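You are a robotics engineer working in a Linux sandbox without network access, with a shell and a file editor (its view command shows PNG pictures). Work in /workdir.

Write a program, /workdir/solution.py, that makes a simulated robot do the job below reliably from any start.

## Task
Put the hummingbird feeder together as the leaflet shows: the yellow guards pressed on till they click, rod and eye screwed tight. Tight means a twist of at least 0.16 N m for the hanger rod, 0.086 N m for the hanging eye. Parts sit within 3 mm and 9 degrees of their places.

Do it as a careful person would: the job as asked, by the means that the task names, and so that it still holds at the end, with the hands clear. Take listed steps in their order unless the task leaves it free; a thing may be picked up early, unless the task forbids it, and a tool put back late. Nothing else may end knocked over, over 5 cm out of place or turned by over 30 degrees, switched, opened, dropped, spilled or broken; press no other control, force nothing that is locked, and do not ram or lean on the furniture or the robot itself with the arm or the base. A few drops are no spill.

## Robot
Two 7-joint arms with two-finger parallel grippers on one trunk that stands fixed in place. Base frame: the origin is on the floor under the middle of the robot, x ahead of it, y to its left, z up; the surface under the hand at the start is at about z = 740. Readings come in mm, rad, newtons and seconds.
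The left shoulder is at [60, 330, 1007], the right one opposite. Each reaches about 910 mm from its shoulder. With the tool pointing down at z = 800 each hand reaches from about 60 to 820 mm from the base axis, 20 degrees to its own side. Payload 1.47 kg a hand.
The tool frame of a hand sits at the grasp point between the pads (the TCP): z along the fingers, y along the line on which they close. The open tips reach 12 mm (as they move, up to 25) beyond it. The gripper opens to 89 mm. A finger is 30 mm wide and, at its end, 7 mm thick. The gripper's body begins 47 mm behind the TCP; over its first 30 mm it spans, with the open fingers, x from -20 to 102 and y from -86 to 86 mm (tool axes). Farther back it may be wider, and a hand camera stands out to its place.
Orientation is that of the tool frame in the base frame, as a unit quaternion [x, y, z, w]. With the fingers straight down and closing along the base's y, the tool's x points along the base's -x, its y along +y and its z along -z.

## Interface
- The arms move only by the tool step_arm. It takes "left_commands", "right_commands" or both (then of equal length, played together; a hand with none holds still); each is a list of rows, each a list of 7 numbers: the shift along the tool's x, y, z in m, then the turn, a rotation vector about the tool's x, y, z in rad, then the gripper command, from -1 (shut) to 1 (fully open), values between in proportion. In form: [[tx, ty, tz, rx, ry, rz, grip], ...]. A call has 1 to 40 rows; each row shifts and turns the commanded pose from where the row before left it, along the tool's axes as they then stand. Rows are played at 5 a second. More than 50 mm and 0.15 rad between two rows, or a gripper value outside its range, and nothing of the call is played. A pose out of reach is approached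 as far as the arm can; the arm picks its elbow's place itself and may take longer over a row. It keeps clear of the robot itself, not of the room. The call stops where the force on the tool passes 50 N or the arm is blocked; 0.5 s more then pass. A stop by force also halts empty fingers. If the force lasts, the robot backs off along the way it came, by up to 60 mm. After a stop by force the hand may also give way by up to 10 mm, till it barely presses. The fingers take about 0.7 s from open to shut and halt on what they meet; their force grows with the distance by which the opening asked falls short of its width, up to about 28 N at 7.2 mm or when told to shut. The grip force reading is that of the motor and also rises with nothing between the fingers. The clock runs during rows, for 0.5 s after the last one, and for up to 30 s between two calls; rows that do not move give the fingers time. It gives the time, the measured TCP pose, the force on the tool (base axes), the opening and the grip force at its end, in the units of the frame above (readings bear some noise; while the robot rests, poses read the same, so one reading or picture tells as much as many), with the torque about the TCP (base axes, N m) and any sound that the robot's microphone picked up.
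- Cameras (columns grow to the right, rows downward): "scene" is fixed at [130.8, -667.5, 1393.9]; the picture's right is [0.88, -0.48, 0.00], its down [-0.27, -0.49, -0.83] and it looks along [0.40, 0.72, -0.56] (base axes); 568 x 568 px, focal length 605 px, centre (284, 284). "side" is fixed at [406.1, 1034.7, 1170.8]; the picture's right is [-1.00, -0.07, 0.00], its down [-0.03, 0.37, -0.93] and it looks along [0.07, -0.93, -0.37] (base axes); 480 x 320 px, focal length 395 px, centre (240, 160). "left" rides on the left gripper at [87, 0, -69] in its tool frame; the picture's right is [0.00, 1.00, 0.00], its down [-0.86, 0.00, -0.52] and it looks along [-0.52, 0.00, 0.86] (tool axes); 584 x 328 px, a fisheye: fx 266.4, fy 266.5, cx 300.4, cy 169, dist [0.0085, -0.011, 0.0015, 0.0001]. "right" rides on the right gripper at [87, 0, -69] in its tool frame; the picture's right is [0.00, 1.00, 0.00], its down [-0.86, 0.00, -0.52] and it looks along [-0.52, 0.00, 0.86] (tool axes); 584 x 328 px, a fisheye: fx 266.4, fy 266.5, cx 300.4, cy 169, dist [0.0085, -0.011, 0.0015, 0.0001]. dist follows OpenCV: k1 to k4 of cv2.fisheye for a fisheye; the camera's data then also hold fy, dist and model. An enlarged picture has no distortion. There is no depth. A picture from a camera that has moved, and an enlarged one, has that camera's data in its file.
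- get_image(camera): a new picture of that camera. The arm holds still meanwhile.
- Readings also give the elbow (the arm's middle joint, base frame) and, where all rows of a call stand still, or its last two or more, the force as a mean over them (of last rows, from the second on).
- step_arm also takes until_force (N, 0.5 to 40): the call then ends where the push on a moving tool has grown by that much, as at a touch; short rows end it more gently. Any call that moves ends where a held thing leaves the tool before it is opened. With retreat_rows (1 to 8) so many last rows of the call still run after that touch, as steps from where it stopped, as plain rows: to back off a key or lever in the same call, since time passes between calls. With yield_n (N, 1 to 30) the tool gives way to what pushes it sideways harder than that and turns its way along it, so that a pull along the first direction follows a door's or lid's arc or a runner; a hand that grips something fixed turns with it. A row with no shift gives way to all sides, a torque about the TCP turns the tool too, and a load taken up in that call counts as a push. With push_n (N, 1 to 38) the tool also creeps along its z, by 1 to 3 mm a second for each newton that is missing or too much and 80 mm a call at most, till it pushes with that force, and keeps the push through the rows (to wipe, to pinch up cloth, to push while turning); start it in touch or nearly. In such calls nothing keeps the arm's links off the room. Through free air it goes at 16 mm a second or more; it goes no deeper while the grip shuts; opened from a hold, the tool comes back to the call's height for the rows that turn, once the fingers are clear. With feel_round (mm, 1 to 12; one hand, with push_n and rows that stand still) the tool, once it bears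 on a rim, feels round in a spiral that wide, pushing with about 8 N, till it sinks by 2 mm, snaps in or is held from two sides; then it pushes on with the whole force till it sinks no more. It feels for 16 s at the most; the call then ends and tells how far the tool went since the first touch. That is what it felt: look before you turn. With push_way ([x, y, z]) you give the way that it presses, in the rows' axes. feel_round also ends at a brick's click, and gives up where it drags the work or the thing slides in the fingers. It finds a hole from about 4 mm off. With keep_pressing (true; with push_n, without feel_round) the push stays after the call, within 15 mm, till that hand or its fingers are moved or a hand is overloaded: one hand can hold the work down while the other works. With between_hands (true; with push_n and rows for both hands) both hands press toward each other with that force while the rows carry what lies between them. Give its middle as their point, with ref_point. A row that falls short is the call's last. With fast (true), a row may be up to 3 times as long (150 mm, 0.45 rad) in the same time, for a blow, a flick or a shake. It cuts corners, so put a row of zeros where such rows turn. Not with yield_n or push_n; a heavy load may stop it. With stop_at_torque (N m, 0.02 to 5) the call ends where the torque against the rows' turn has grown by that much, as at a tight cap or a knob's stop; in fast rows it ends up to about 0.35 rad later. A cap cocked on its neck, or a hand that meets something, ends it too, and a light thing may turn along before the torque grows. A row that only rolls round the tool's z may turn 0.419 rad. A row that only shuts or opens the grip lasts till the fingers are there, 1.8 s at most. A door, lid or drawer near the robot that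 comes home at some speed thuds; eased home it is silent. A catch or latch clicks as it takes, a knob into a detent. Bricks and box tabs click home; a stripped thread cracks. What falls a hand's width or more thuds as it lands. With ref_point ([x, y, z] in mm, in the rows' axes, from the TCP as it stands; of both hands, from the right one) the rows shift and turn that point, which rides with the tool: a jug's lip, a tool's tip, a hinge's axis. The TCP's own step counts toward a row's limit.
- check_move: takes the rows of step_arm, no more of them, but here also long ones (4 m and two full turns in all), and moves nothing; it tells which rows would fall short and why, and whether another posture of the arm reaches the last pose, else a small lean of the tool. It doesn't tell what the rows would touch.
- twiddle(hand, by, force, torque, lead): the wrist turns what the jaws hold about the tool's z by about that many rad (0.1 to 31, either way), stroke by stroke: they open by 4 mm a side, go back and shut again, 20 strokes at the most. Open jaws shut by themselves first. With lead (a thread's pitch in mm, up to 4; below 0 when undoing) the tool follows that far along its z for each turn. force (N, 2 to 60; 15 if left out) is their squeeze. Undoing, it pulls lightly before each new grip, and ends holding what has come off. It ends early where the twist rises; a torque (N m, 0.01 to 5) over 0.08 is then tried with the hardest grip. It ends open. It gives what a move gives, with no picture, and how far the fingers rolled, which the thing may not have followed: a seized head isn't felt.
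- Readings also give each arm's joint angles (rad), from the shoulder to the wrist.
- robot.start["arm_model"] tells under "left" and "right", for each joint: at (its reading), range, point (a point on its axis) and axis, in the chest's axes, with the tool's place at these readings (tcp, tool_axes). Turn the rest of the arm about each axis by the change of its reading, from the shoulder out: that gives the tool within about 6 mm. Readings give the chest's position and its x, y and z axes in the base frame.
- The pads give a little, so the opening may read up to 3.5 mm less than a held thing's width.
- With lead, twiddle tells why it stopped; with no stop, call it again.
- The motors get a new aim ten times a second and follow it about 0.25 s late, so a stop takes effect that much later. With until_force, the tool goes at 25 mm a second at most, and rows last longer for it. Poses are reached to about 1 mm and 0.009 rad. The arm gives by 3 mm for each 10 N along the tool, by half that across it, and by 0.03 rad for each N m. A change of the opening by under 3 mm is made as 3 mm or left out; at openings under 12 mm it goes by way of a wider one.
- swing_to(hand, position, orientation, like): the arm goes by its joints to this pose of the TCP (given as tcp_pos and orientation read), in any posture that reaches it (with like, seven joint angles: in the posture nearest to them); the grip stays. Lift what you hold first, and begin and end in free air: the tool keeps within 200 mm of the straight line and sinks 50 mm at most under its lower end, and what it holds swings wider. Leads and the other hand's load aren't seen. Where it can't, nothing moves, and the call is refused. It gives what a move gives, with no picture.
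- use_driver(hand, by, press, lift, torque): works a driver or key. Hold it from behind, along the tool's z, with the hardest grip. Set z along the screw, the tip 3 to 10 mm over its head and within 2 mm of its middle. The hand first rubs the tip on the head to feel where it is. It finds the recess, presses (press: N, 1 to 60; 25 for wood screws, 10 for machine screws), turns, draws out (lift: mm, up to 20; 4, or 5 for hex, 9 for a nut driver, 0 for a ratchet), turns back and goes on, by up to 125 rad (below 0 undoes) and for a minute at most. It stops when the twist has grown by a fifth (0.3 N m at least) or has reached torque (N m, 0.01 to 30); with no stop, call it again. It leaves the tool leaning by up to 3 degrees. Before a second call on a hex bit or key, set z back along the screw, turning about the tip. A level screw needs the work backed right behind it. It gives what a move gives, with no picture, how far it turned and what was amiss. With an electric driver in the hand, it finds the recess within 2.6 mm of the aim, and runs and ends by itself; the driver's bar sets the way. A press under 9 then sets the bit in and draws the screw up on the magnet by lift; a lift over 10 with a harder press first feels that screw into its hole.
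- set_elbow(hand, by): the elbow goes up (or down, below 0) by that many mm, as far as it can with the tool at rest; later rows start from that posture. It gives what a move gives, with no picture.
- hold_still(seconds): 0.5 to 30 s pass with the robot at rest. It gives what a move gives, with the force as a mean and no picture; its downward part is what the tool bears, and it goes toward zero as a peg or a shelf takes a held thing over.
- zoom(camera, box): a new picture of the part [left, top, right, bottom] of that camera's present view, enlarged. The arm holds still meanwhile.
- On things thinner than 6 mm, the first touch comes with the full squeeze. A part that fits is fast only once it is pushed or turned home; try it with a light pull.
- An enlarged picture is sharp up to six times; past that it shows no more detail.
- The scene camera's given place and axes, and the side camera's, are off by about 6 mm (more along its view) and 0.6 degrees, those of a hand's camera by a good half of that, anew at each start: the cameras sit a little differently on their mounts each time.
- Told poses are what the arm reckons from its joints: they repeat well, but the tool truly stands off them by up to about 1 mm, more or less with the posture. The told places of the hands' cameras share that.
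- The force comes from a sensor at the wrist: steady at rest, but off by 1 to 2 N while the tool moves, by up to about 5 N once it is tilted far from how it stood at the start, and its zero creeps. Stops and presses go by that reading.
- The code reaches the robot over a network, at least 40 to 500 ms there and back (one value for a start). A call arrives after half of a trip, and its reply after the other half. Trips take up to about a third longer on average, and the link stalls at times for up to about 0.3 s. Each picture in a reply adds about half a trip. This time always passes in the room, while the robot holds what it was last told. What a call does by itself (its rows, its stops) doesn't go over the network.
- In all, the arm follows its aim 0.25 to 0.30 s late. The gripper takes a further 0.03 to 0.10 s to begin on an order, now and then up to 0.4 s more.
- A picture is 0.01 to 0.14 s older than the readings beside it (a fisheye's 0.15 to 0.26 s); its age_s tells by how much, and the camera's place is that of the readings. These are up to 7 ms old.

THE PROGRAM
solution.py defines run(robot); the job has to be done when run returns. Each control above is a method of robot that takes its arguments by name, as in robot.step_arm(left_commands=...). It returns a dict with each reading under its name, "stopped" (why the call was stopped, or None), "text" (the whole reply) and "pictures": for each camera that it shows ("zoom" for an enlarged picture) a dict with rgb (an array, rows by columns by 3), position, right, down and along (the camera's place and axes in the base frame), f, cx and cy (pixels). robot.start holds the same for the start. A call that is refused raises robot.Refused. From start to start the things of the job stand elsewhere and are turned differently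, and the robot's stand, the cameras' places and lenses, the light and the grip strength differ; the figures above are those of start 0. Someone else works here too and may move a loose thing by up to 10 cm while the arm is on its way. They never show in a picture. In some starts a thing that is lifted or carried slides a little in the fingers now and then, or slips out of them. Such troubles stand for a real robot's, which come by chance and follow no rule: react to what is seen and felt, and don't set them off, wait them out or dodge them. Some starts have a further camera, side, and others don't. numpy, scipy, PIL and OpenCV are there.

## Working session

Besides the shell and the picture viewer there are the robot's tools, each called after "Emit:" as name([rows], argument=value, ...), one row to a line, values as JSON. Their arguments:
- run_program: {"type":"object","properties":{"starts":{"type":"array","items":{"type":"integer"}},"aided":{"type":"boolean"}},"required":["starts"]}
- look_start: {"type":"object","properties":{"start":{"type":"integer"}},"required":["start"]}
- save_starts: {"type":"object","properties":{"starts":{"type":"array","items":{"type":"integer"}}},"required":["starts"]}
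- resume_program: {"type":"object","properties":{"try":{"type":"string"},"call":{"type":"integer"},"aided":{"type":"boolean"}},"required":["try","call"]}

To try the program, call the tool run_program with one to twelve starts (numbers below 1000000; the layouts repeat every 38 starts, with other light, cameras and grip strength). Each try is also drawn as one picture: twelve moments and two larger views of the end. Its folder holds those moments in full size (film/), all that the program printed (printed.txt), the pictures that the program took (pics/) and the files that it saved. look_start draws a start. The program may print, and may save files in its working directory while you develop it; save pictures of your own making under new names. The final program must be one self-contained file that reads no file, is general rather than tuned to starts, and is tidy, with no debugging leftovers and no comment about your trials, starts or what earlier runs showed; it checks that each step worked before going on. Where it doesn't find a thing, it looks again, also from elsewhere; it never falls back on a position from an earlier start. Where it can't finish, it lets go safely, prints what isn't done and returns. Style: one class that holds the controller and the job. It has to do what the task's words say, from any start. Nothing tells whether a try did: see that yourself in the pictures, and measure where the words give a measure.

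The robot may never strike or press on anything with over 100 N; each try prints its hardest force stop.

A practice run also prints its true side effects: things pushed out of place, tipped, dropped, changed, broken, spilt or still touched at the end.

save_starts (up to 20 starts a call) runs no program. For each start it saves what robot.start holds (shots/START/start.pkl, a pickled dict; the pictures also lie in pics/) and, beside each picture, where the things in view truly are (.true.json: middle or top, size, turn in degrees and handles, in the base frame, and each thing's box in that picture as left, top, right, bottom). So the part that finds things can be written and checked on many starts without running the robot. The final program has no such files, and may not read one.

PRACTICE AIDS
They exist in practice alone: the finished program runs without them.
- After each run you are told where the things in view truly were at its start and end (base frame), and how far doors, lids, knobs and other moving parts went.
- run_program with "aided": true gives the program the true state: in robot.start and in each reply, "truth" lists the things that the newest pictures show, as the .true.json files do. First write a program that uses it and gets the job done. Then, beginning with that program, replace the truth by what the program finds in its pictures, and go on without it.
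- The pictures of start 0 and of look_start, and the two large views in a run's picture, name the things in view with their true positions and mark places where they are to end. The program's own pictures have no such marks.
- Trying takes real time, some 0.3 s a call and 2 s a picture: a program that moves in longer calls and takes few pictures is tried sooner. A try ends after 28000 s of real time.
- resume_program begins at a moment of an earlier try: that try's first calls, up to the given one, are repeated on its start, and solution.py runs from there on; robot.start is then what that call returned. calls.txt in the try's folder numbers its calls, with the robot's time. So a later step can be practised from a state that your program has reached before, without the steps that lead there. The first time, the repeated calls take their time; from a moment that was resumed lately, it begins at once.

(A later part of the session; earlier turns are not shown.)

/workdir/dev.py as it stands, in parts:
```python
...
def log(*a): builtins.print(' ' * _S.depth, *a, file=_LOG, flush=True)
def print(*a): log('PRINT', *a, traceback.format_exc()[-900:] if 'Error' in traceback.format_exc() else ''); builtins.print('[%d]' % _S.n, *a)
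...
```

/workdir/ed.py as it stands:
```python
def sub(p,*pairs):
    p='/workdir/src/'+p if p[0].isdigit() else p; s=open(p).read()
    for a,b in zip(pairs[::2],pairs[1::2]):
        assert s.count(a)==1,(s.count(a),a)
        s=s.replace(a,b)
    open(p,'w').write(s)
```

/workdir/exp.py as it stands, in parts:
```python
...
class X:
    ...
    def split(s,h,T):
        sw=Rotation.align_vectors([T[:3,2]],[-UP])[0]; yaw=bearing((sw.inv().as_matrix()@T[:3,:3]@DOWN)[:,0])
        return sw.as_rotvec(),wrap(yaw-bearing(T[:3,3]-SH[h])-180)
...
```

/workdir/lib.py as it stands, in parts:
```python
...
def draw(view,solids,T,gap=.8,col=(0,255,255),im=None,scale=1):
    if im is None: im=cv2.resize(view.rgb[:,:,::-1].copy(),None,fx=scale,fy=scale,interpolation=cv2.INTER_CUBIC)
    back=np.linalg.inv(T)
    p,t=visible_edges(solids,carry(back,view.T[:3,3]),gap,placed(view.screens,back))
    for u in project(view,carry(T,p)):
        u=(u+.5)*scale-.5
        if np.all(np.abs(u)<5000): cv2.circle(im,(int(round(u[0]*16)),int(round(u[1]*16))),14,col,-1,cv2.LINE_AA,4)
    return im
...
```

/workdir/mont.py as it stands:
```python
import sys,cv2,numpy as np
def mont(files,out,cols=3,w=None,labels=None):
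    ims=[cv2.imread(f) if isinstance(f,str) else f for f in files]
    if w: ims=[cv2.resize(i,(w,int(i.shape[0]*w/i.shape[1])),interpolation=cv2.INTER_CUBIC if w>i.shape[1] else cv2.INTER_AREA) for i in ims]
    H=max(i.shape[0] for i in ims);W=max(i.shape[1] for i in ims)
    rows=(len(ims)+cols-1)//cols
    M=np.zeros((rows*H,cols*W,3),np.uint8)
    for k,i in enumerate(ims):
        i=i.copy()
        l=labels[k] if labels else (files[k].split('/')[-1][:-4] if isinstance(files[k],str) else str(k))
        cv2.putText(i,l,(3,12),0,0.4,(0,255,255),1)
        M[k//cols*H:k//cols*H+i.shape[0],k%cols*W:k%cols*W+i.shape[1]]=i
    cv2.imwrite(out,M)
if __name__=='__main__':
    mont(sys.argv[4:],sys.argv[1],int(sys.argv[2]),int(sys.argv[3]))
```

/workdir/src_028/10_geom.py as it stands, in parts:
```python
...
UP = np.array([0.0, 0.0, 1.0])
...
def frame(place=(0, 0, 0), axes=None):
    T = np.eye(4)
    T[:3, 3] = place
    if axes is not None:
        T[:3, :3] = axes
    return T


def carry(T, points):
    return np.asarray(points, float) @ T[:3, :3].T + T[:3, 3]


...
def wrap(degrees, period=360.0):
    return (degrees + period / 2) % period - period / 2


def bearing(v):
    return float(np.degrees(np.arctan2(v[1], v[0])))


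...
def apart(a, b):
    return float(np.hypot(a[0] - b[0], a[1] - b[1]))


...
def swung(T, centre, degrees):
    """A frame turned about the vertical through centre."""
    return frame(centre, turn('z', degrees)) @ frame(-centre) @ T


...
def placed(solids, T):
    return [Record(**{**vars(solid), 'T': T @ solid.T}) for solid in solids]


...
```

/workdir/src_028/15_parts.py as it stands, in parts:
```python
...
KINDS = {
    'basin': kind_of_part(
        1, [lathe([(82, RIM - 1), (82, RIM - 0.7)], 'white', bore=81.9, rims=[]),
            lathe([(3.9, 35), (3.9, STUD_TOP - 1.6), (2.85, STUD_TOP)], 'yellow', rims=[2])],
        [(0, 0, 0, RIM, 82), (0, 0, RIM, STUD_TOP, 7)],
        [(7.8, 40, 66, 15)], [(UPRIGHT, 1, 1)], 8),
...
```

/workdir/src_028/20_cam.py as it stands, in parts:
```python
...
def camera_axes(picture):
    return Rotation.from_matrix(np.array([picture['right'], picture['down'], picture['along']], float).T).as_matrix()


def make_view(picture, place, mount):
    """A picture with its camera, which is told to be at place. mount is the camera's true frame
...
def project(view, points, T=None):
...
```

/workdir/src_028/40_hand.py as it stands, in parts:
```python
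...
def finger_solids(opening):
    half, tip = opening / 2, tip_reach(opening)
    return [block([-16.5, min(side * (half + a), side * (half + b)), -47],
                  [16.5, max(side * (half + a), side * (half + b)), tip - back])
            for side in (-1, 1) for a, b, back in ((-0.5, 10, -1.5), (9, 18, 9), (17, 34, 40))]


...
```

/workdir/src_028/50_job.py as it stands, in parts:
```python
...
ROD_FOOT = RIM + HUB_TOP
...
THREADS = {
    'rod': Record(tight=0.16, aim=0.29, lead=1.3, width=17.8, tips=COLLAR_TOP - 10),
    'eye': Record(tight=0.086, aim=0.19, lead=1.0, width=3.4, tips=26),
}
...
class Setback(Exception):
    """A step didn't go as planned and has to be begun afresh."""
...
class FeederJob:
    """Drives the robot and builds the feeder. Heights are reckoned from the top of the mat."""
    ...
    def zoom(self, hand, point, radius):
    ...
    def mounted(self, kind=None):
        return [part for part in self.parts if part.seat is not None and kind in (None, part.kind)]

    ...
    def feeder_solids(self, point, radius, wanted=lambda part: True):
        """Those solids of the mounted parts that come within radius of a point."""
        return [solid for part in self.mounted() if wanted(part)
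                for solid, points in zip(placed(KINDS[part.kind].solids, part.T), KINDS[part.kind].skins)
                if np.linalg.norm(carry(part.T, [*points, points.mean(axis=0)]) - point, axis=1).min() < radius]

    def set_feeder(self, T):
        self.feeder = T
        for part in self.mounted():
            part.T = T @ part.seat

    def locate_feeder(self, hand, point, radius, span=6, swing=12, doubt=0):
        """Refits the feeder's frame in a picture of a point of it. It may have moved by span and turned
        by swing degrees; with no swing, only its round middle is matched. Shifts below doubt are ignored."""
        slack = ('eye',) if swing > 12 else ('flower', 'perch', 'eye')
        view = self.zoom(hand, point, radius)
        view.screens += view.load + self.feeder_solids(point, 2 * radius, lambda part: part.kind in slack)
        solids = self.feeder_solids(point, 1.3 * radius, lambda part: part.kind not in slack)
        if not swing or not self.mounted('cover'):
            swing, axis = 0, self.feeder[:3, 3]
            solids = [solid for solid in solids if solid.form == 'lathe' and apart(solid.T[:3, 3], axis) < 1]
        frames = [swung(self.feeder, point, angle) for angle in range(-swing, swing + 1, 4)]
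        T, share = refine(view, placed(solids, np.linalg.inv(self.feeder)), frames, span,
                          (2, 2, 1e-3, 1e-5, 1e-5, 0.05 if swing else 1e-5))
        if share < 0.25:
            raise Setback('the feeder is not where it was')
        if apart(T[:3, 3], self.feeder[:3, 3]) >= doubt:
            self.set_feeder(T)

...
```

```bash
cd /workdir; cat > /tmp/rodset.py <<'E'
# collects the pictures of the rod's strokes, with truth
from lib import *
import sys
import __main__
items=[]
for f in sorted(glob.glob('/workdir/runs/02[258]_start*/log.txt')):
    d=os.path.dirname(f); run=os.path.basename(d)
    if not os.path.exists(d+'/state21.pkl'): continue
    try: st=pickle.load(open(d+'/state21.pkl','rb'))[1]
    except Exception as e: print(run,e); continue
    calls=[int(l.split()[0]) for l in open(d+'/calls.txt') if l.split()[-1] in('zoom','get_image')]
    files=sorted((x for x in glob.glob(d+'/pics/*.json') if not os.path.basename(x).startswith('000') and '.true' not in x),key=lambda x:int(os.path.basename(x).split('_')[0]))
    files=dict(zip(calls[::-1],files[::-1]))
    on=False; k=0
    for l in open(f):
        if '> screw_down' in l: on='rod' in l
        if '> tighten' in l or '====' in l or 'PRINT' in l: on=False
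        m=re.match(r' *(\d+) ([LR]) t\d+ n\d+ (?:\{.*\})? *\[([^\]]*)\].* w ([\d.]+)',l)
        if m: hand='left' if m[2]=='L' else 'right'; P=np.array(m[3].split(),float); w=float(m[4])
        m=re.search(r'(\d+) fit feeder \[([^\]]*)\] d \[([^\]]*)\].*share ([\d.]+).*rod \[([-\d.]+), ([-\d.]+)\] y\S+ t(\d+) z\[\s*(\d+)',l)
        if on and m and int(m[7])==0 and int(m[1]) in files:
            n=int(m[1]); fit=np.array(m[2].split(),float); dd=np.array(m[3].split(),float)
            p=json.load(open(files[n])); p['rgb']=cv2.imread(files[n][:-4]+'png')[:,:,::-1].copy()
            lens=st['lens'][hand]; R=camera_axes(p)@lens[:3,:3].T
            v=make_view(p,P+R@lens[:3,3],st['mount'][hand]); v.screens=placed(finger_solids(w),frame(P,R))
            cy=re.search(r'cover \[[^\]]*\] y([-\d.]+)',l)
            items.append(dict(run=run,n=n,k=k,view=vars(v),fit=fit,guess=fit-dd,share=float(m[4]),truth=np.array([float(m[5]),float(m[6])]),z=float(m[8]),yaw=float(cy[1]) if cy else None,
                              parts=[(q.kind,q.seat) for q in st['parts'] if q.seat is not None],feeder=st['feeder'])); k+=1
for it in items: it['view']['screens']=[vars(s) for s in it['view']['screens']]
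pickle.dump(items,open('/tmp/rodset.pkl','wb')); print(len(items))
E
PYTHONPATH=$PYTHONPATH:/workdir python3 /tmp/rodset.py; nproc
cat > /tmp/rodtest.py <<'E'
from lib import *
import sys,time,multiprocessing as mp
cv2.setNumThreads(1)
items=pickle.load(open('/tmp/rodset.pkl','rb'))
def setup(it,lift):
    J=FeederJob.__new__(FeederJob)
    J.parts=[Record(kind=k,seat=s,T=None) for k,s in it['parts']]+[Record(kind='rod',seat=frame(UP*(ROD_FOOT+lift)),T=None)]
    T=it['feeder'].copy(); T[:2,3]=it['guess'][:2]; J.set_feeder(T)
    v=Record(**it['view']); v.screens=[Record(**s) for s in v.screens]; v.load=[]; v.tone=None
    J.zoom=lambda *a:v
    return J
last={}
_r=refine
def refine(*a):
    T,s=_r(*a); last['s']=s; return T,s
import lib; lib.refine=refine
def one(it):
    out=[]
    for lift in (0,it['z']-ROD_FOOT,it['z']-ROD_FOOT-2,it['z']-ROD_FOOT+2):
        J=setup(it,lift)
        try: J.locate_feeder('left',carry(J.feeder,UP*(ROD_FOOT+20)),60,span=9,swing=0)
        except Setback: pass
        out.append((*(J.feeder[:2,3]-it['truth']),last['s']))
    return out
if __name__=='__main__':
    R=np.array(mp.Pool().map(one,items))
    E=np.hypot(R[...,0],R[...,1])
    print('median',np.median(E,0),'n>2.5',(E>2.5).sum(0),'max',E.max(0),'share',np.median(R[...,2],0),R[...,2].min(0))
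    for it,e,r in zip(items,E,R):
        if e.max()>2.5: print(it['run'],it['n'],'z',it['z'],'guess off %.1f'%apart(it['guess'],it['truth']),e.round(1),r[:,2].round(2))
E
time PYTHONPATH=$PYTHONPATH:/workdir python3 /tmp/rodtest.py
```

```text
240
2
median [0.91756704 0.9759639  0.93550458 0.77820711] n>2.5 [21 10 16 15] max [10.78291667 13.85984899 13.44332782 13.86151174] share [0.6104621  0.63012943 0.6231047  0.69134205] [0.20092379 0.22278481 0.21393035 0.25388601]
022_start34 543 z 63.0 guess off 0.9 [4.5 0.5 0.6 0.9] [0.53 0.72 0.72 0.71]
025_start124 501 z 62.0 guess off 10.6 [10.6 10.6 10.6  2.9] [0.2  0.22 0.21 0.25]
025_start124 523 z 62.0 guess off 1.0 [4.8 1.3 1.1 0.4] [0.49 0.63 0.57 0.69]
025_start124 532 z 61.0 guess off 10.0 [ 2.6 10.   2.7  9.6] [0.45 0.43 0.41 0.42]
025_start127 613 z 63.0 guess off 1.8 [4.9 1.  1.  1. ] [0.52 0.45 0.48 0.56]
025_start132 523 z 63.0 guess off 3.5 [2.5 2.7 2.7 2.9] [0.54 0.58 0.61 0.66]
025_start132 539 z 62.0 guess off 13.6 [10.5  9.8  9.4  9.7] [0.51 0.44 0.46 0.48]
025_start132 562 z 61.0 guess off 4.9 [1.5 1.7 1.7 2.9] [0.52 0.66 0.58 0.76]
025_start132 575 z 60.0 guess off 12.4 [10.8 11.7 10.8  6.5] [0.53 0.54 0.47 0.47]
025_start132 601 z 59.0 guess off 8.6 [3.  3.2 2.5 2.6] [0.39 0.4  0.52 0.69]
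025_start132 612 z 58.0 guess off 2.2 [1.9 1.8 1.9 2.7] [0.56 0.68 0.59 0.64]
025_start132 627 z 58.0 guess off 2.8 [1.8 1.8 1.8 2.7] [0.63 0.69 0.62 0.6 ]
025_start132 643 z 57.0 guess off 3.8 [1.4 1.8 1.8 3. ] [0.64 0.68 0.6  0.65]
025_start136 569 z 63.0 guess off 1.6 [4.7 0.8 0.5 0.5] [0.49 0.54 0.46 0.56]
025_start136 580 z 62.0 guess off 11.2 [ 8.8 13.9 13.4 13.9] [0.37 0.35 0.41 0.39]
025_start136 597 z 61.0 guess off 5.6 [3.8 1.1 2.2 0.1] [0.53 0.66 0.61 0.7 ]
025_start136 623 z 60.0 guess off 8.1 [0.7 0.7 2.6 0.7] [0.73 0.69 0.6  0.79]
028_start208 510 z 63.0 guess off 3.5 [3.8 2.6 2.7 2.6] [0.43 0.57 0.59 0.59]
028_start208 523 z 62.0 guess off 12.6 [8.7 9.3 9.7 9.7] [0.35 0.28 0.31 0.31]
028_start208 538 z 61.0 guess off 8.3 [7.3 2.3 4.2 3. ] [0.36 0.35 0.3  0.35]
028_start213 641 z 63.0 guess off 3.9 [5.5 0.7 1.1 0.2] [0.5  0.64 0.59 0.76]
028_start221 544 z 59.0 guess off 1.6 [2.6 2.5 2.1 1.6] [0.47 0.55 0.6  0.57]
028_start221 557 z 58.0 guess off 4.6 [3.3 1.8 3.2 1.4] [0.47 0.59 0.44 0.58]
028_start221 568 z 57.0 guess off 6.0 [2.8 2.  3.3 1.6] [0.55 0.7  0.55 0.76]
028_start221 580 z 57.0 guess off 5.3 [2.3 2.3 3.1 2. ] [0.69 0.79 0.59 0.67]
028_start225 556 z 61.0 guess off 10.6 [ 2.8  8.7  8.3 13.1] [0.31 0.34 0.34 0.33]
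028_start225 567 z 60.0 guess off 2.7 [3.9 0.6 1.3 0.6] [0.47 0.7  0.63 0.76]
028_start225 576 z 59.0 guess off 6.6 [3.1 0.1 2.7 0.1] [0.49 0.67 0.53 0.66]
real	1m44.937s
user	3m23.943s
sys	0m0.495s
```

```bash
cd /workdir; cat > /tmp/rodview.py <<'E'
import sys; sys.path.insert(0,'/tmp')
from rodtest import *
fs=[]
for key in [('028_start221',580),('028_start201',618),('025_start124',501)]:
    it=next(i for i in items if (i['run'],i['n'])==key)
    J=setup(it,it['z']-ROD_FOOT); T=J.feeder.copy(); T[:2,3]=it['truth']; J.set_feeder(T)
    v=J.zoom()
    J.locate_feeder('left',carry(J.feeder,UP*(ROD_FOOT+20)),60,span=2,swing=0)
    v.rgb=(255*(v.rgb/255.)**.55).astype(np.uint8)
    sol=[s for s in J.feeder_solids(carry(J.feeder,UP*76),78,lambda p:p.kind in('rod','cover')) if s.form=='lathe' and apart(s.T[:3,3],J.feeder[:3,3])<1]
    im=draw(v,sol,np.eye(4),gap=2.0,scale=3); h,w=im.shape[:2]; print(h,w,J.feeder[:2,3],it['truth'],it['z'])
    fs.append(im[h//4:,w//2-h//5:w//2+h//5])
cv2.imwrite('v/a.png',np.hstack([cv2.resize(f,(480,900)) for f in fs]))
E
PYTHONPATH=$PYTHONPATH:/workdir python3 /tmp/rodview.py
```

```text
1752 1752 [597.05416035   6.94556807] [596.   9.] 57.0
1752 1752 [536.73728408 -33.03103379] [536. -33.] 56.0
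1752 1752 [555.3165725   8.6748399] [556.   9.] 62.0
```

View /workdir/v/a.png

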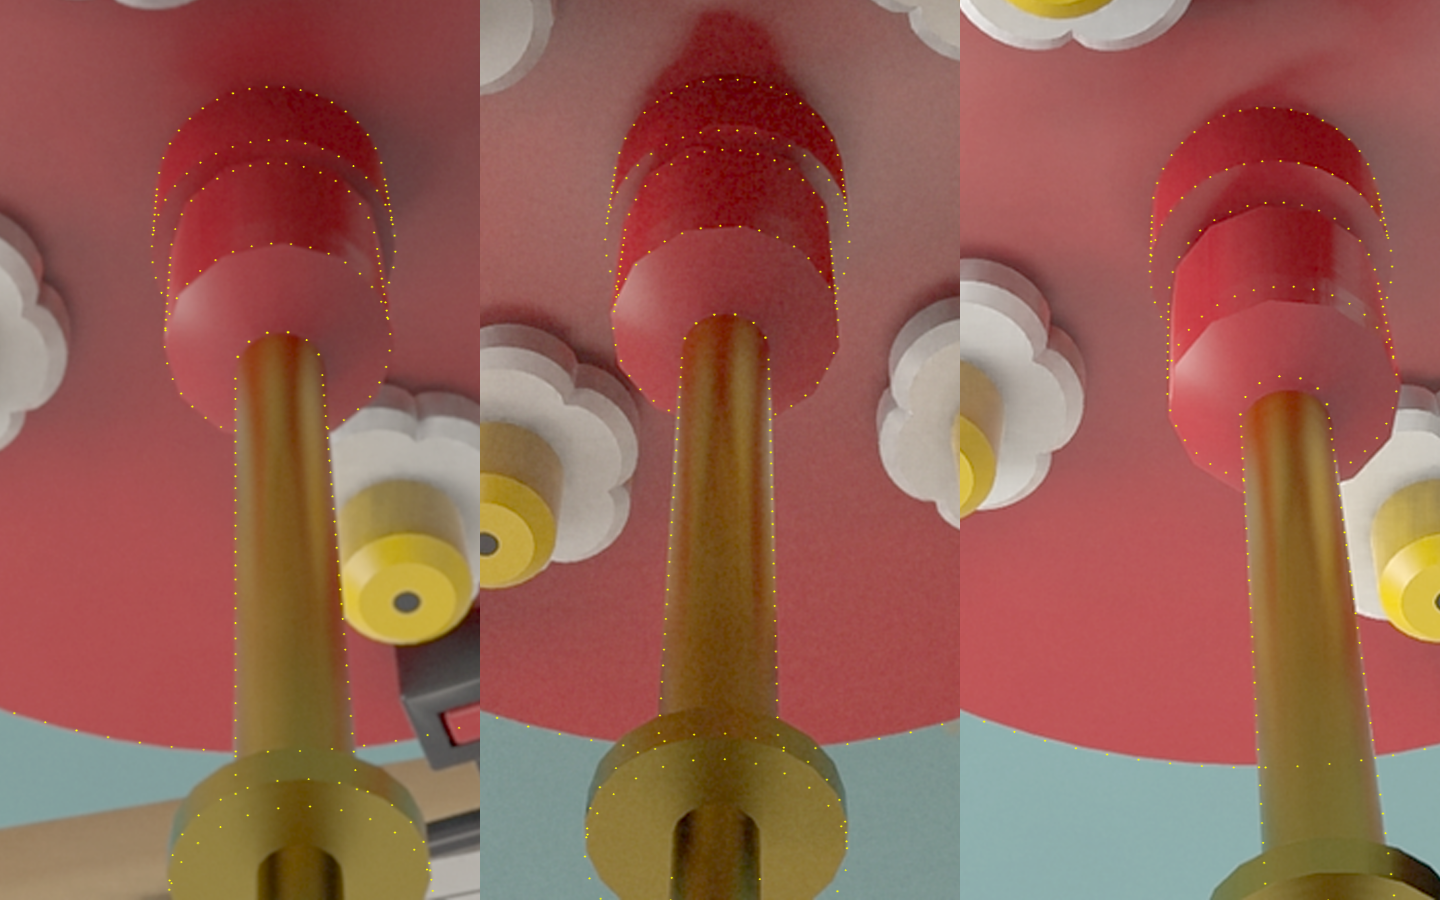

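```bash
cd /workdir; cat > /tmp/rodtest2.py <<'E'
import sys; sys.path.insert(0,'/tmp')
from rodtest import *
import rodtest
def fit(J,kinds,rimless,swing,span,dense=False):
    v=J.zoom(); point=carry(J.feeder,UP*76)
    v.screens+=J.feeder_solids(point,120,lambda p:p.kind not in kinds)
    solids=[]
    for k in kinds:
        s=J.feeder_solids(point,78,lambda p:p.kind==k)
        if k in rimless: s=[Record(**{**vars(q),'rims':[]}) for q in s]
        solids+=s
    if not swing: solids=[s for s in solids if s.form=='lathe' and apart(s.T[:3,3],J.feeder[:3,3])<1]
    frames=[swung(J.feeder,point,a) for a in range(-swing,swing+1,4)]
    return _r(v,placed(solids,np.linalg.inv(J.feeder)),frames,span,(2,2,1e-3,1e-5,1e-5,.05 if swing else 1e-5))
_r=rodtest._r
def one(it):
    out=[]; it=dict(it); rng=np.random.default_rng(it['n'])
    it['guess']=it['truth']+rng.uniform(-7,7,2)
    for lift,args in [(it['z']-ROD_FOOT+1,(('cover','rod'),(),0,14)),(4,(('cover','rod'),('rod',),0,14)),(4,(('cover',),(),0,14)),(4,(('cover','rod','guard'),('rod',),44,14))]:
        t=time.process_time(); T,s=fit(setup(it,lift),*args); out.append((*(T[:2,3]-it['truth']),s,time.process_time()-t))
    return out
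if __name__=='__main__':
    items=[i for i in items if i['k']<4 or i['share']<.55]
    R=np.array(mp.Pool().map(one,items))
    E=np.hypot(R[...,0],R[...,1])
    print(len(items),'median',np.median(E,0),'n>2.5',(E>2.5).sum(0),'max',E.max(0),'share',np.median(R[...,2],0),R[...,2].min(0),'cpu',R[...,3].mean(0))
    for it,e,r in zip(items,E,R):
        if e.max()>2.5: print(it['run'],it['n'],'z',it['z'],e.round(1),r[:,2].round(2))
E
time PYTHONPATH=$PYTHONPATH:/workdir python3 /tmp/rodtest2.py
```

```text
137 median [0.85541141 0.96919681 1.06438385 0.96579482] n>2.5 [ 5 13 11  5] max [ 3.82506955  6.90455067 15.44604835  3.5923852 ] share [0.66165414 0.69039146 0.79084967 0.70128205] [0.46635731 0.30685921 0.22695035 0.35152284] cpu [0.16972636 0.13886483 0.11227564 2.04097331]
022_start34 566 z 61.0 [0.5 3.3 1.9 0.7] [0.7  0.51 0.48 0.46]
022_start7 493 z 63.0 [1.6 1.7 2.5 1.4] [0.6  0.61 0.51 0.63]
025_start122 511 z 62.0 [0.5 0.5 2.7 0.7] [0.69 0.74 0.23 0.72]
025_start122 535 z 60.0 [0.8 0.6 4.  1. ] [0.61 0.61 0.37 0.68]
025_start122 559 z 58.0 [1.8 2.6 1.9 1.9] [0.56 0.47 0.81 0.67]
025_start124 484 z 63.0 [0.8 5.6 1.6 0.7] [0.64 0.38 0.51 0.76]
025_start130 528 z 62.0 [1.  1.1 1.1 2.6] [0.71 0.71 0.68 0.39]
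025_start130 551 z 60.0 [1.3 1.2 4.7 1.2] [0.68 0.69 0.28 0.53]
025_start132 523 z 63.0 [2.4 4.1 3.5 2.6] [0.59 0.34 0.54 0.69]
025_start132 539 z 62.0 [3.5 3.7 3.5 3.6] [0.67 0.68 0.71 0.56]
025_start132 562 z 61.0 [2.9 3.  3.  2.8] [0.69 0.74 0.76 0.74]
025_start132 575 z 60.0 [3.8 3.9 3.8 3.6] [0.63 0.65 0.73 0.69]
025_start133 542 z 61.0 [1.7 3.2 1.8 1.3] [0.61 0.45 0.65 0.48]
025_start136 569 z 63.0 [0.4 5.1 2.3 1.1] [0.55 0.49 0.44 0.73]
028_start202 563 z 63.0 [1.1 6.9 1.3 1.3] [0.68 0.36 0.59 0.69]
028_start202 576 z 62.0 [1.4 6.2 1.4 1.6] [0.66 0.41 0.7  0.63]
028_start208 510 z 63.0 [2.6 2.7 2.7 2.5] [0.58 0.59 0.73 0.7 ]
028_start208 523 z 62.0 [2.5 2.6 2.6 2.4] [0.6  0.62 0.62 0.7 ]
028_start214 566 z 62.0 [ 1.1  2.1 15.4  1.1] [0.67 0.31 0.43 0.72]
real	2m58.585s
user	5m37.946s
sys	0m0.481s
```

```bash
cd /workdir; cat > /tmp/eyefits.py <<'E'
import re,glob,sys
import numpy as np
for f in sorted(glob.glob('/workdir/runs/02[258]_start*/log.txt')):
    on=False; out=[]
    for l in open(f):
        if '> screw_down' in l: on='eye' in l
        if '====' in l or 'PRINT' in l: on=False
        m=re.search(r'(\d+) fit feeder \[\s*([-\d.]+)\s+([-\d.]+).*share ([\d.]+).*(?:rod|moat) \[([-\d.]+), ([-\d.]+)\] y\S+ t(\d+) z\[\s*(\d+)',l)
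        if on and m:
            c,x,y,s,tx,ty,t,z=map(float,m.groups())
            out.append('%.1f/%.2f'%(np.hypot(x-tx,y-ty),s))
    if out: print(f.split('/')[-2],' '.join(out))
E
python3 /tmp/eyefits.py | cut -c1-200
```

```text
022_start2 0.8/0.70 0.2/0.65 0.9/0.67 0.6/0.66 0.6/0.70 0.2/0.66 0.0/0.69 1.1/0.62
022_start20 0.2/0.64 0.8/0.63 0.8/0.62 0.6/0.63 0.7/0.65 0.5/0.65 0.4/0.63 0.5/0.60
022_start26 1.0/0.66 1.2/0.66 1.4/0.63 1.9/0.64 1.2/0.65 1.2/0.63 1.2/0.62 2.2/0.58
022_start28 0.4/0.57 0.6/0.61 0.5/0.60 0.7/0.62 0.6/0.62 0.8/0.58 0.8/0.63 0.5/0.62
022_start29 0.7/0.56 1.0/0.58 0.2/0.59 0.6/0.61 0.6/0.56 0.5/0.57 0.6/0.58 0.4/0.57
022_start3 0.8/0.65 0.7/0.62 0.2/0.63 0.4/0.63 0.0/0.65 0.1/0.66 0.7/0.61 0.2/0.66
022_start34 0.5/0.70 0.5/0.70 0.7/0.70 0.8/0.81 0.9/0.75 1.1/0.72 1.0/0.79 1.1/0.65
022_start37 0.5/0.56 0.2/0.56 0.4/0.59 0.4/0.57 0.4/0.55 0.5/0.53 0.6/0.58 0.4/0.55
022_start4 0.1/0.60 0.2/0.55 1.1/0.61 0.6/0.57 0.4/0.60 0.2/0.56 0.5/0.60 0.9/0.59
022_start7 0.5/0.63 1.2/0.66 1.0/0.69 0.3/0.69 0.6/0.70 0.5/0.67 0.8/0.63 1.2/0.63
025_start122 0.7/0.65 0.5/0.71 0.9/0.68 0.2/0.75 0.2/0.72 0.6/0.76 0.8/0.69 0.6/0.74
025_start124 0.5/0.60 0.7/0.58 0.6/0.65 0.9/0.64 0.2/0.65 0.4/0.66 0.6/0.67 0.8/0.61
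025_start127 0.4/0.55 0.9/0.58 0.8/0.56 0.4/0.58 0.3/0.57 0.3/0.55 0.6/0.56 0.5/0.57
025_start129 0.9/0.62 0.8/0.53 1.1/0.59 1.3/0.64 1.1/0.61 1.1/0.61 1.4/0.59 1.2/0.53
025_start130 0.5/0.71 0.6/0.86 0.2/0.74 0.5/0.89 0.1/0.83 0.3/0.88 0.6/0.82 0.4/0.89
025_start131 0.6/0.87 1.1/0.79 0.4/0.71 0.8/0.82 0.7/0.84 0.6/0.90 0.0/0.81 0.9/0.89
025_start133 0.4/0.67 0.9/0.65 0.9/0.64 0.8/0.63 1.0/0.65 1.0/0.63 1.3/0.64 0.6/0.63
025_start135 1.0/0.57 0.5/0.57 0.6/0.56 0.8/0.57 1.0/0.60 1.0/0.56 0.3/0.53 0.5/0.56
025_start136 0.6/0.67 0.8/0.61 0.5/0.66 0.5/0.63 0.1/0.69 0.6/0.68 0.5/0.69 0.5/0.62
028_start201 0.1/0.76 0.5/0.73 0.3/0.78 0.4/0.77 0.4/0.71 0.4/0.79 0.9/0.73 0.5/0.71
028_start202 1.1/0.72 0.8/0.76 0.5/0.78 0.5/0.70 1.0/0.73 0.4/0.69 0.7/0.89 0.7/0.75
028_start204 0.4/0.59 0.1/0.59 0.5/0.57 0.3/0.54 0.4/0.57 0.5/0.58 0.2/0.56 0.4/0.57
028_start208 0.7/0.65 1.2/0.61 0.9/0.62 0.6/0.58 1.2/0.62 0.6/0.57 0.4/0.58 1.3/0.62
028_start214 0.4/0.70 0.7/0.66 1.2/0.67 0.9/0.65 1.3/0.63 1.6/0.67 1.0/0.62 1.0/0.67
028_start220 0.6/0.63 0.3/0.64 0.6/0.61 0.3/0.60 0.9/0.66 0.8/0.64 0.6/0.61 1.0/0.63
028_start221 1.2/0.54 1.2/0.59 1.2/0.58 0.8/0.58 0.3/0.52 0.5/0.57 0.3/0.52 1.1/0.62
028_start222 0.9/0.60 1.5/0.62 0.6/0.60 1.2/0.61 0.8/0.62 1.0/0.60 1.2/0.63 0.7/0.57
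028_start225 0.2/0.85 0.2/0.81 0.5/0.84 0.5/0.83 0.2/0.89 0.6/0.87 0.4/0.87 0.5/0.86
```

```bash
cd /workdir; cat > /tmp/ed1.py <<'E'
from ed import sub
sub('50_job.py',
'''        solids = self.feeder_solids(point, 1.3 * radius, lambda part: part.kind not in slack)
''',
'''        solids = self.feeder_solids(point, 1.3 * radius, lambda part: part.kind not in slack and part.kind != unscrewed)
''') if 0 else None
sub('50_job.py',
'''        return [solid for part in self.mounted() if wanted(part)
                for solid, points in zip(placed(KINDS[part.kind].solids, part.T), KINDS[part.kind].skins)
                if np.linalg.norm(carry(part.T, [*points, points.mean(axis=0)]) - point, axis=1).min() < radius]
''',
'''        solids = []
        for part in filter(wanted, self.mounted()):
            for solid, points in zip(placed(KINDS[part.kind].solids, part.T), KINDS[part.kind].skins):
                if part.kind in THREADS and not part.fast:      # it stands at an unknown height on its thread
                    solid.rims = []
                if np.linalg.norm(carry(part.T, [*points, points.mean(axis=0)]) - point, axis=1).min() < radius:
                    solids.append(solid)
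        return solids
''')
E
PYTHONPATH=$PYTHONPATH:/workdir python3 /tmp/ed1.py
cat > /tmp/rodtest3.py <<'E'
import sys; sys.path.insert(0,'/tmp')
from rodtest import *
def one(it):
    out=[]; it=dict(it); rng=np.random.default_rng(it['n'])
    it['guess']=it['truth']+rng.uniform(-8,8,2)
    for z in (20,):
        t=time.process_time(); J=setup(it,0); J.parts[-1].fast=False
        try: J.locate_feeder('left',carry(J.feeder,UP*(ROD_FOOT+z)),60,span=14,swing=44)
        except Setback: pass
        out.append((*(J.feeder[:2,3]-it['truth']),last['s'],time.process_time()-t,wrap(bearing(J.feeder[:,0])-(it['yaw'] or 0),90)))
    return out
if __name__=='__main__':
    items=[i for i in items if i['k']<4 or i['share']<.55]
    R=np.array(mp.Pool().map(one,items))
    E=np.hypot(R[...,0],R[...,1])
    print(len(items),'median',np.median(E,0),'n>2.5',(E>2.5).sum(0),'max',E.max(0),'share',np.median(R[...,2],0),R[...,2].min(0),'cpu',R[...,3].mean(0), 'yaw',np.abs(R[...,4]).max(0))
    for it,e,r in zip(items,E,R):
        if e.max()>2.5 or abs(r[0,4])>3: print(it['run'],it['n'],'z',it['z'],e.round(1),r[:,2].round(2),r[:,4].round())
E
time PYTHONPATH=$PYTHONPATH:/workdir python3 /tmp/rodtest3.py
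```

```text
137 median [0.98644454] n>2.5 [4] max [4.32129229] share [0.58532423] [0.2718031] cpu [5.00415398] yaw [2.44574791]
025_start132 539 z 62.0 [4.3] [0.4] [-1.]
025_start132 562 z 61.0 [2.8] [0.52] [-0.]
025_start132 575 z 60.0 [3.8] [0.43] [-1.]
028_start208 510 z 63.0 [2.5] [0.61] [-0.]
real	6m4.377s
user	11m26.276s
sys	0m0.491s
```

```bash
cd /workdir; cat > /tmp/stats.py <<'E'
import re,glob,sys,collections
pat=sys.argv[1]
C=collections.Counter(); N=collections.Counter(); S=collections.Counter()
for f in sorted(glob.glob('/workdir/runs/%s_start*/log.txt'%pat)):
    kind=None;n=0;inn=False
    for l in open(f):
        m=re.search(r'> pick plan\(\w+ (\w+)',l)
        if m: kind=m[1]
        if '> put_on' in l: inn=True;n=0;N[kind]+=1
        elif re.search(r'> |PRINT|====',l) and inn:
            inn=False
            if n>1: C[kind,n]+=1; print(f.split('/')[-2],kind,n,last)
        if inn and 'fit feeder' in l: n+=1; last=l.split()[0]
        m=re.search(r'PRINT (Setback.*?\.)',l)
        if m: S[m[1]]+=1
print(N,C)
for k,v in S.most_common(): print(v,k)
E
python3 /tmp/stats.py '02[258]'
```

```text
022_start2 eye 2 733
022_start20 moat 3 701
022_start20 eye 2 742
022_start26 rod 2 536
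022_start26 moat 2 734
022_start29 rod 2 542
022_start29 eye 2 744
022_start3 moat 2 657
022_start34 cover 2 177
022_start34 moat 3 713
022_start37 cover 2 151
022_start37 moat 2 725
025_start122 moat 2 657
025_start124 flower 2 236
025_start124 moat 2 691
025_start127 rod 2 603
025_start129 eye 2 666
025_start130 cover 2 159
025_start131 cover 2 159
025_start132 rod 2 510
025_start135 moat 2 710
025_start136 rod 2 557
028_start201 eye 2 726
028_start202 guard 2 330
028_start202 moat 2 719
028_start202 eye 2 763
028_start204 moat 2 656
028_start208 cover 2 168
028_start208 rod 2 498
028_start213 guard 2 467
028_start213 rod 3 627
028_start214 rod 2 543
028_start220 cover 2 183
028_start221 cover 2 150
028_start221 moat 3 660
028_start223 cover 2 157
028_start225 rod 2 524
028_start225 moat 2 680
Counter({'flower': 135, 'guard': 132, 'perch': 128, 'cover': 38, 'rod': 31, 'eye': 31, 'moat': 30}) Counter({('moat', 2): 9, ('rod', 2): 8, ('cover', 2): 8, ('eye', 2): 6, ('moat', 3): 3, ('guard', 2): 2, ('flower', 2): 1, ('rod', 3): 1})
18 Setback: it found no way there; nothing moved.
12 Setback: the guard sits badly in the fingers.
10 Setback: the left hand fell short of its goal.
8 Setback: the flower is not where it was.
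8 Setback: the fingers met something on the way to the guard.
7 Setback: no loose rod is to be seen.
6 Setback: the feeder is not where it was.
4 Setback: the fingers did not close on the guard.
4 Setback: the cover slipped out of the fingers.
3 Setback: no loose basin is to be seen.
3 Setback: the perch sits badly in the fingers.
3 Setback: the perch slipped out of the fingers.
3 Setback: the fingers did not close on the perch.
2 Setback: the right hand fell short of its goal.
2 Setback: the fingers did not close on the flower.
2 Setback: the eye is not where it was set down.
2 Setback: the eye slipped out of the fingers.
1 Setback: the basin is not where it was set down.
1 Setback: the perch is not where it was.
1 Setback: the cover sits badly in the fingers.
1 Setback: the moat is not where it was set down.
1 Setback: the fingers did not close on the eye.
1 Setback: the fingers did not close on the moat.
1 Setback: the flower slipped out of the fingers.
1 Setback: the flower is not where it was set down.
1 Setback: the fingers did not close on the basin.
1 Setback: the rod is not on its thread.
1 Setback: the basin slipped out of the fingers.
```

```bash
cd /workdir; cat > /tmp/feel.py <<'E'
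import re,glob,sys,collections
import numpy as np
rows=[]
for f in sorted(glob.glob('/workdir/runs/02[258]_start*/log.txt')):
    kind=None;inn=False
    for l in open(f):
        m=re.search(r'> pick plan\(\w+ (\w+)',l)
        if m: kind=m[1]
        if '> put_on' in l: inn=True;n=0;first=None;felt=0
        elif re.search(r'> |PRINT|====',l) and inn:
            inn=False
            if n>1 and first is not None and kind in('moat','rod','eye','cover'):
                d=P-first; c,s=np.cos(np.radians(y)),np.sin(np.radians(y))
                rows.append((kind,f.split('/')[-2],n,felt,round(d[0]*c+d[1]*s,1),round(-d[0]*s+d[1]*c,1),round(d[2],1),hand,y))
        if inn and 'fit feeder' in l: n+=1
        m=re.match(r' *(\d+) ([LR]) t\d+ n\d+ (\{.*\})? *\[([^\]]*)\] e \[[^\]]*\] y(-?\d+)',l)
        if inn and m and m[3] and 'torque' not in m[3]:
            P=np.array(m[4].split(),float); y=float(m[5]); hand=m[2]
            if first is None: first=P
            felt+='feel' in m[3]
for r in sorted(rows): print(*r)
E
python3 /tmp/feel.py
```

```text
cover 022_start34 2 0 0.2 -1.2 -20.0 L -45.0
cover 022_start37 2 0 -0.7 0.0 -20.0 L -30.0
cover 025_start130 2 1 0.5 0.1 -21.3 L -60.0
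cover 025_start131 2 1 -1.1 -1.9 -30.6 L -30.0
cover 028_start208 2 0 0.2 0.6 -19.7 L -15.0
cover 028_start220 2 0 0.1 -0.3 -19.7 L -45.0
cover 028_start221 2 1 -2.6 -1.1 -20.2 L -30.0
cover 028_start223 2 0 0.7 -0.8 -20.0 L -60.0
eye 022_start2 2 0 -0.1 1.1 -5.4 R 130.0
eye 022_start20 2 0 0.6 1.1 -5.8 R 154.0
eye 022_start29 2 0 0.7 -0.4 -5.9 R 136.0
eye 025_start129 2 0 0.1 0.3 -5.2 R 131.0
eye 028_start201 2 0 0.5 1.1 -5.7 L 67.0
eye 028_start202 2 0 1.0 -0.3 -6.0 R 141.0
moat 022_start20 3 1 -0.2 0.2 -23.8 R 34.0
moat 022_start26 2 0 -1.1 0.3 -24.1 R 29.0
moat 022_start3 2 0 -0.1 -0.3 -24.1 R 25.0
moat 022_start34 3 2 -0.8 -0.6 -24.1 R 41.0
moat 022_start37 2 0 -0.2 -0.1 -24.0 R 26.0
moat 025_start122 2 0 0.2 -0.5 -24.1 R 33.0
moat 025_start124 2 1 1.4 1.4 -23.4 R 40.0
moat 025_start135 2 0 -0.5 -0.1 -24.1 R 28.0
moat 028_start202 2 0 0.1 -1.2 -24.1 R 36.0
moat 028_start204 2 0 0.0 -0.8 -24.2 R 28.0
moat 028_start221 3 1 0.5 0.2 -24.2 R 35.0
moat 028_start225 2 1 0.5 1.6 -23.8 R 34.0
rod 022_start26 2 0 -1.2 0.5 -4.5 R 135.0
rod 022_start29 2 0 -0.5 0.1 -4.4 R 150.0
rod 025_start127 2 0 -0.2 -0.8 -4.6 R 137.0
rod 025_start132 2 0 -1.6 0.4 -4.4 R 148.0
rod 025_start136 2 0 -0.8 -0.7 -4.3 R 135.0
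rod 028_start208 2 1 -2.5 -2.8 -5.1 R 136.0
rod 028_start213 3 2 -1.3 1.6 -7.0 R 141.0
rod 028_start214 2 1 -0.7 2.8 -5.2 R 136.0
rod 028_start225 2 1 -1.1 3.6 -6.2 R 136.0
```

```bash
cd /workdir; cat > /tmp/handpic.py <<'E'
from lib import *
out=[]
for cam,s in (('side',0),('scene',0),('scene',3)):
    st=pickle.load(open('shots/%d/start.pkl'%s,'rb')); p=st['pictures'][cam]
    v=make_view(p,np.array(p['position']),None)
    k=6; im=cv2.resize(v.rgb[:,:,::-1].copy(),None,fx=k,fy=k,interpolation=cv2.INTER_CUBIC)
    hand='left' if cam=='side' else 'right'
    T=frame(st[hand+'_tcp_pos'],Rotation.from_quat(st[hand+'_orientation']).as_matrix())
    for z in (0,-47,-77,-100,-130,-160):
        for x in (-60,-40,-20,0,40,100):
            u=(project(v,carry(T,[x,0,z]))+.5)*k
            cv2.circle(im,tuple(int(a) for a in u),3,(0,0,255) if x<0 else (0,255,0),-1)
    c=(project(v,carry(T,[20,0,-80]))*k).astype(int); r=int(170*v.f/np.linalg.norm(T[:3,3]-v.T[:3,3])*k)
    im=cv2.copyMakeBorder(im,r,r,r,r,0)[c[1]:c[1]+2*r,c[0]:c[0]+2*r]
    out.append(cv2.resize(im,(560,560)))
cv2.imwrite('v/a.png',np.hstack(out))
E
PYTHONPATH=$PYTHONPATH:/workdir python3 /tmp/handpic.py
```

```text
(no output)
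```

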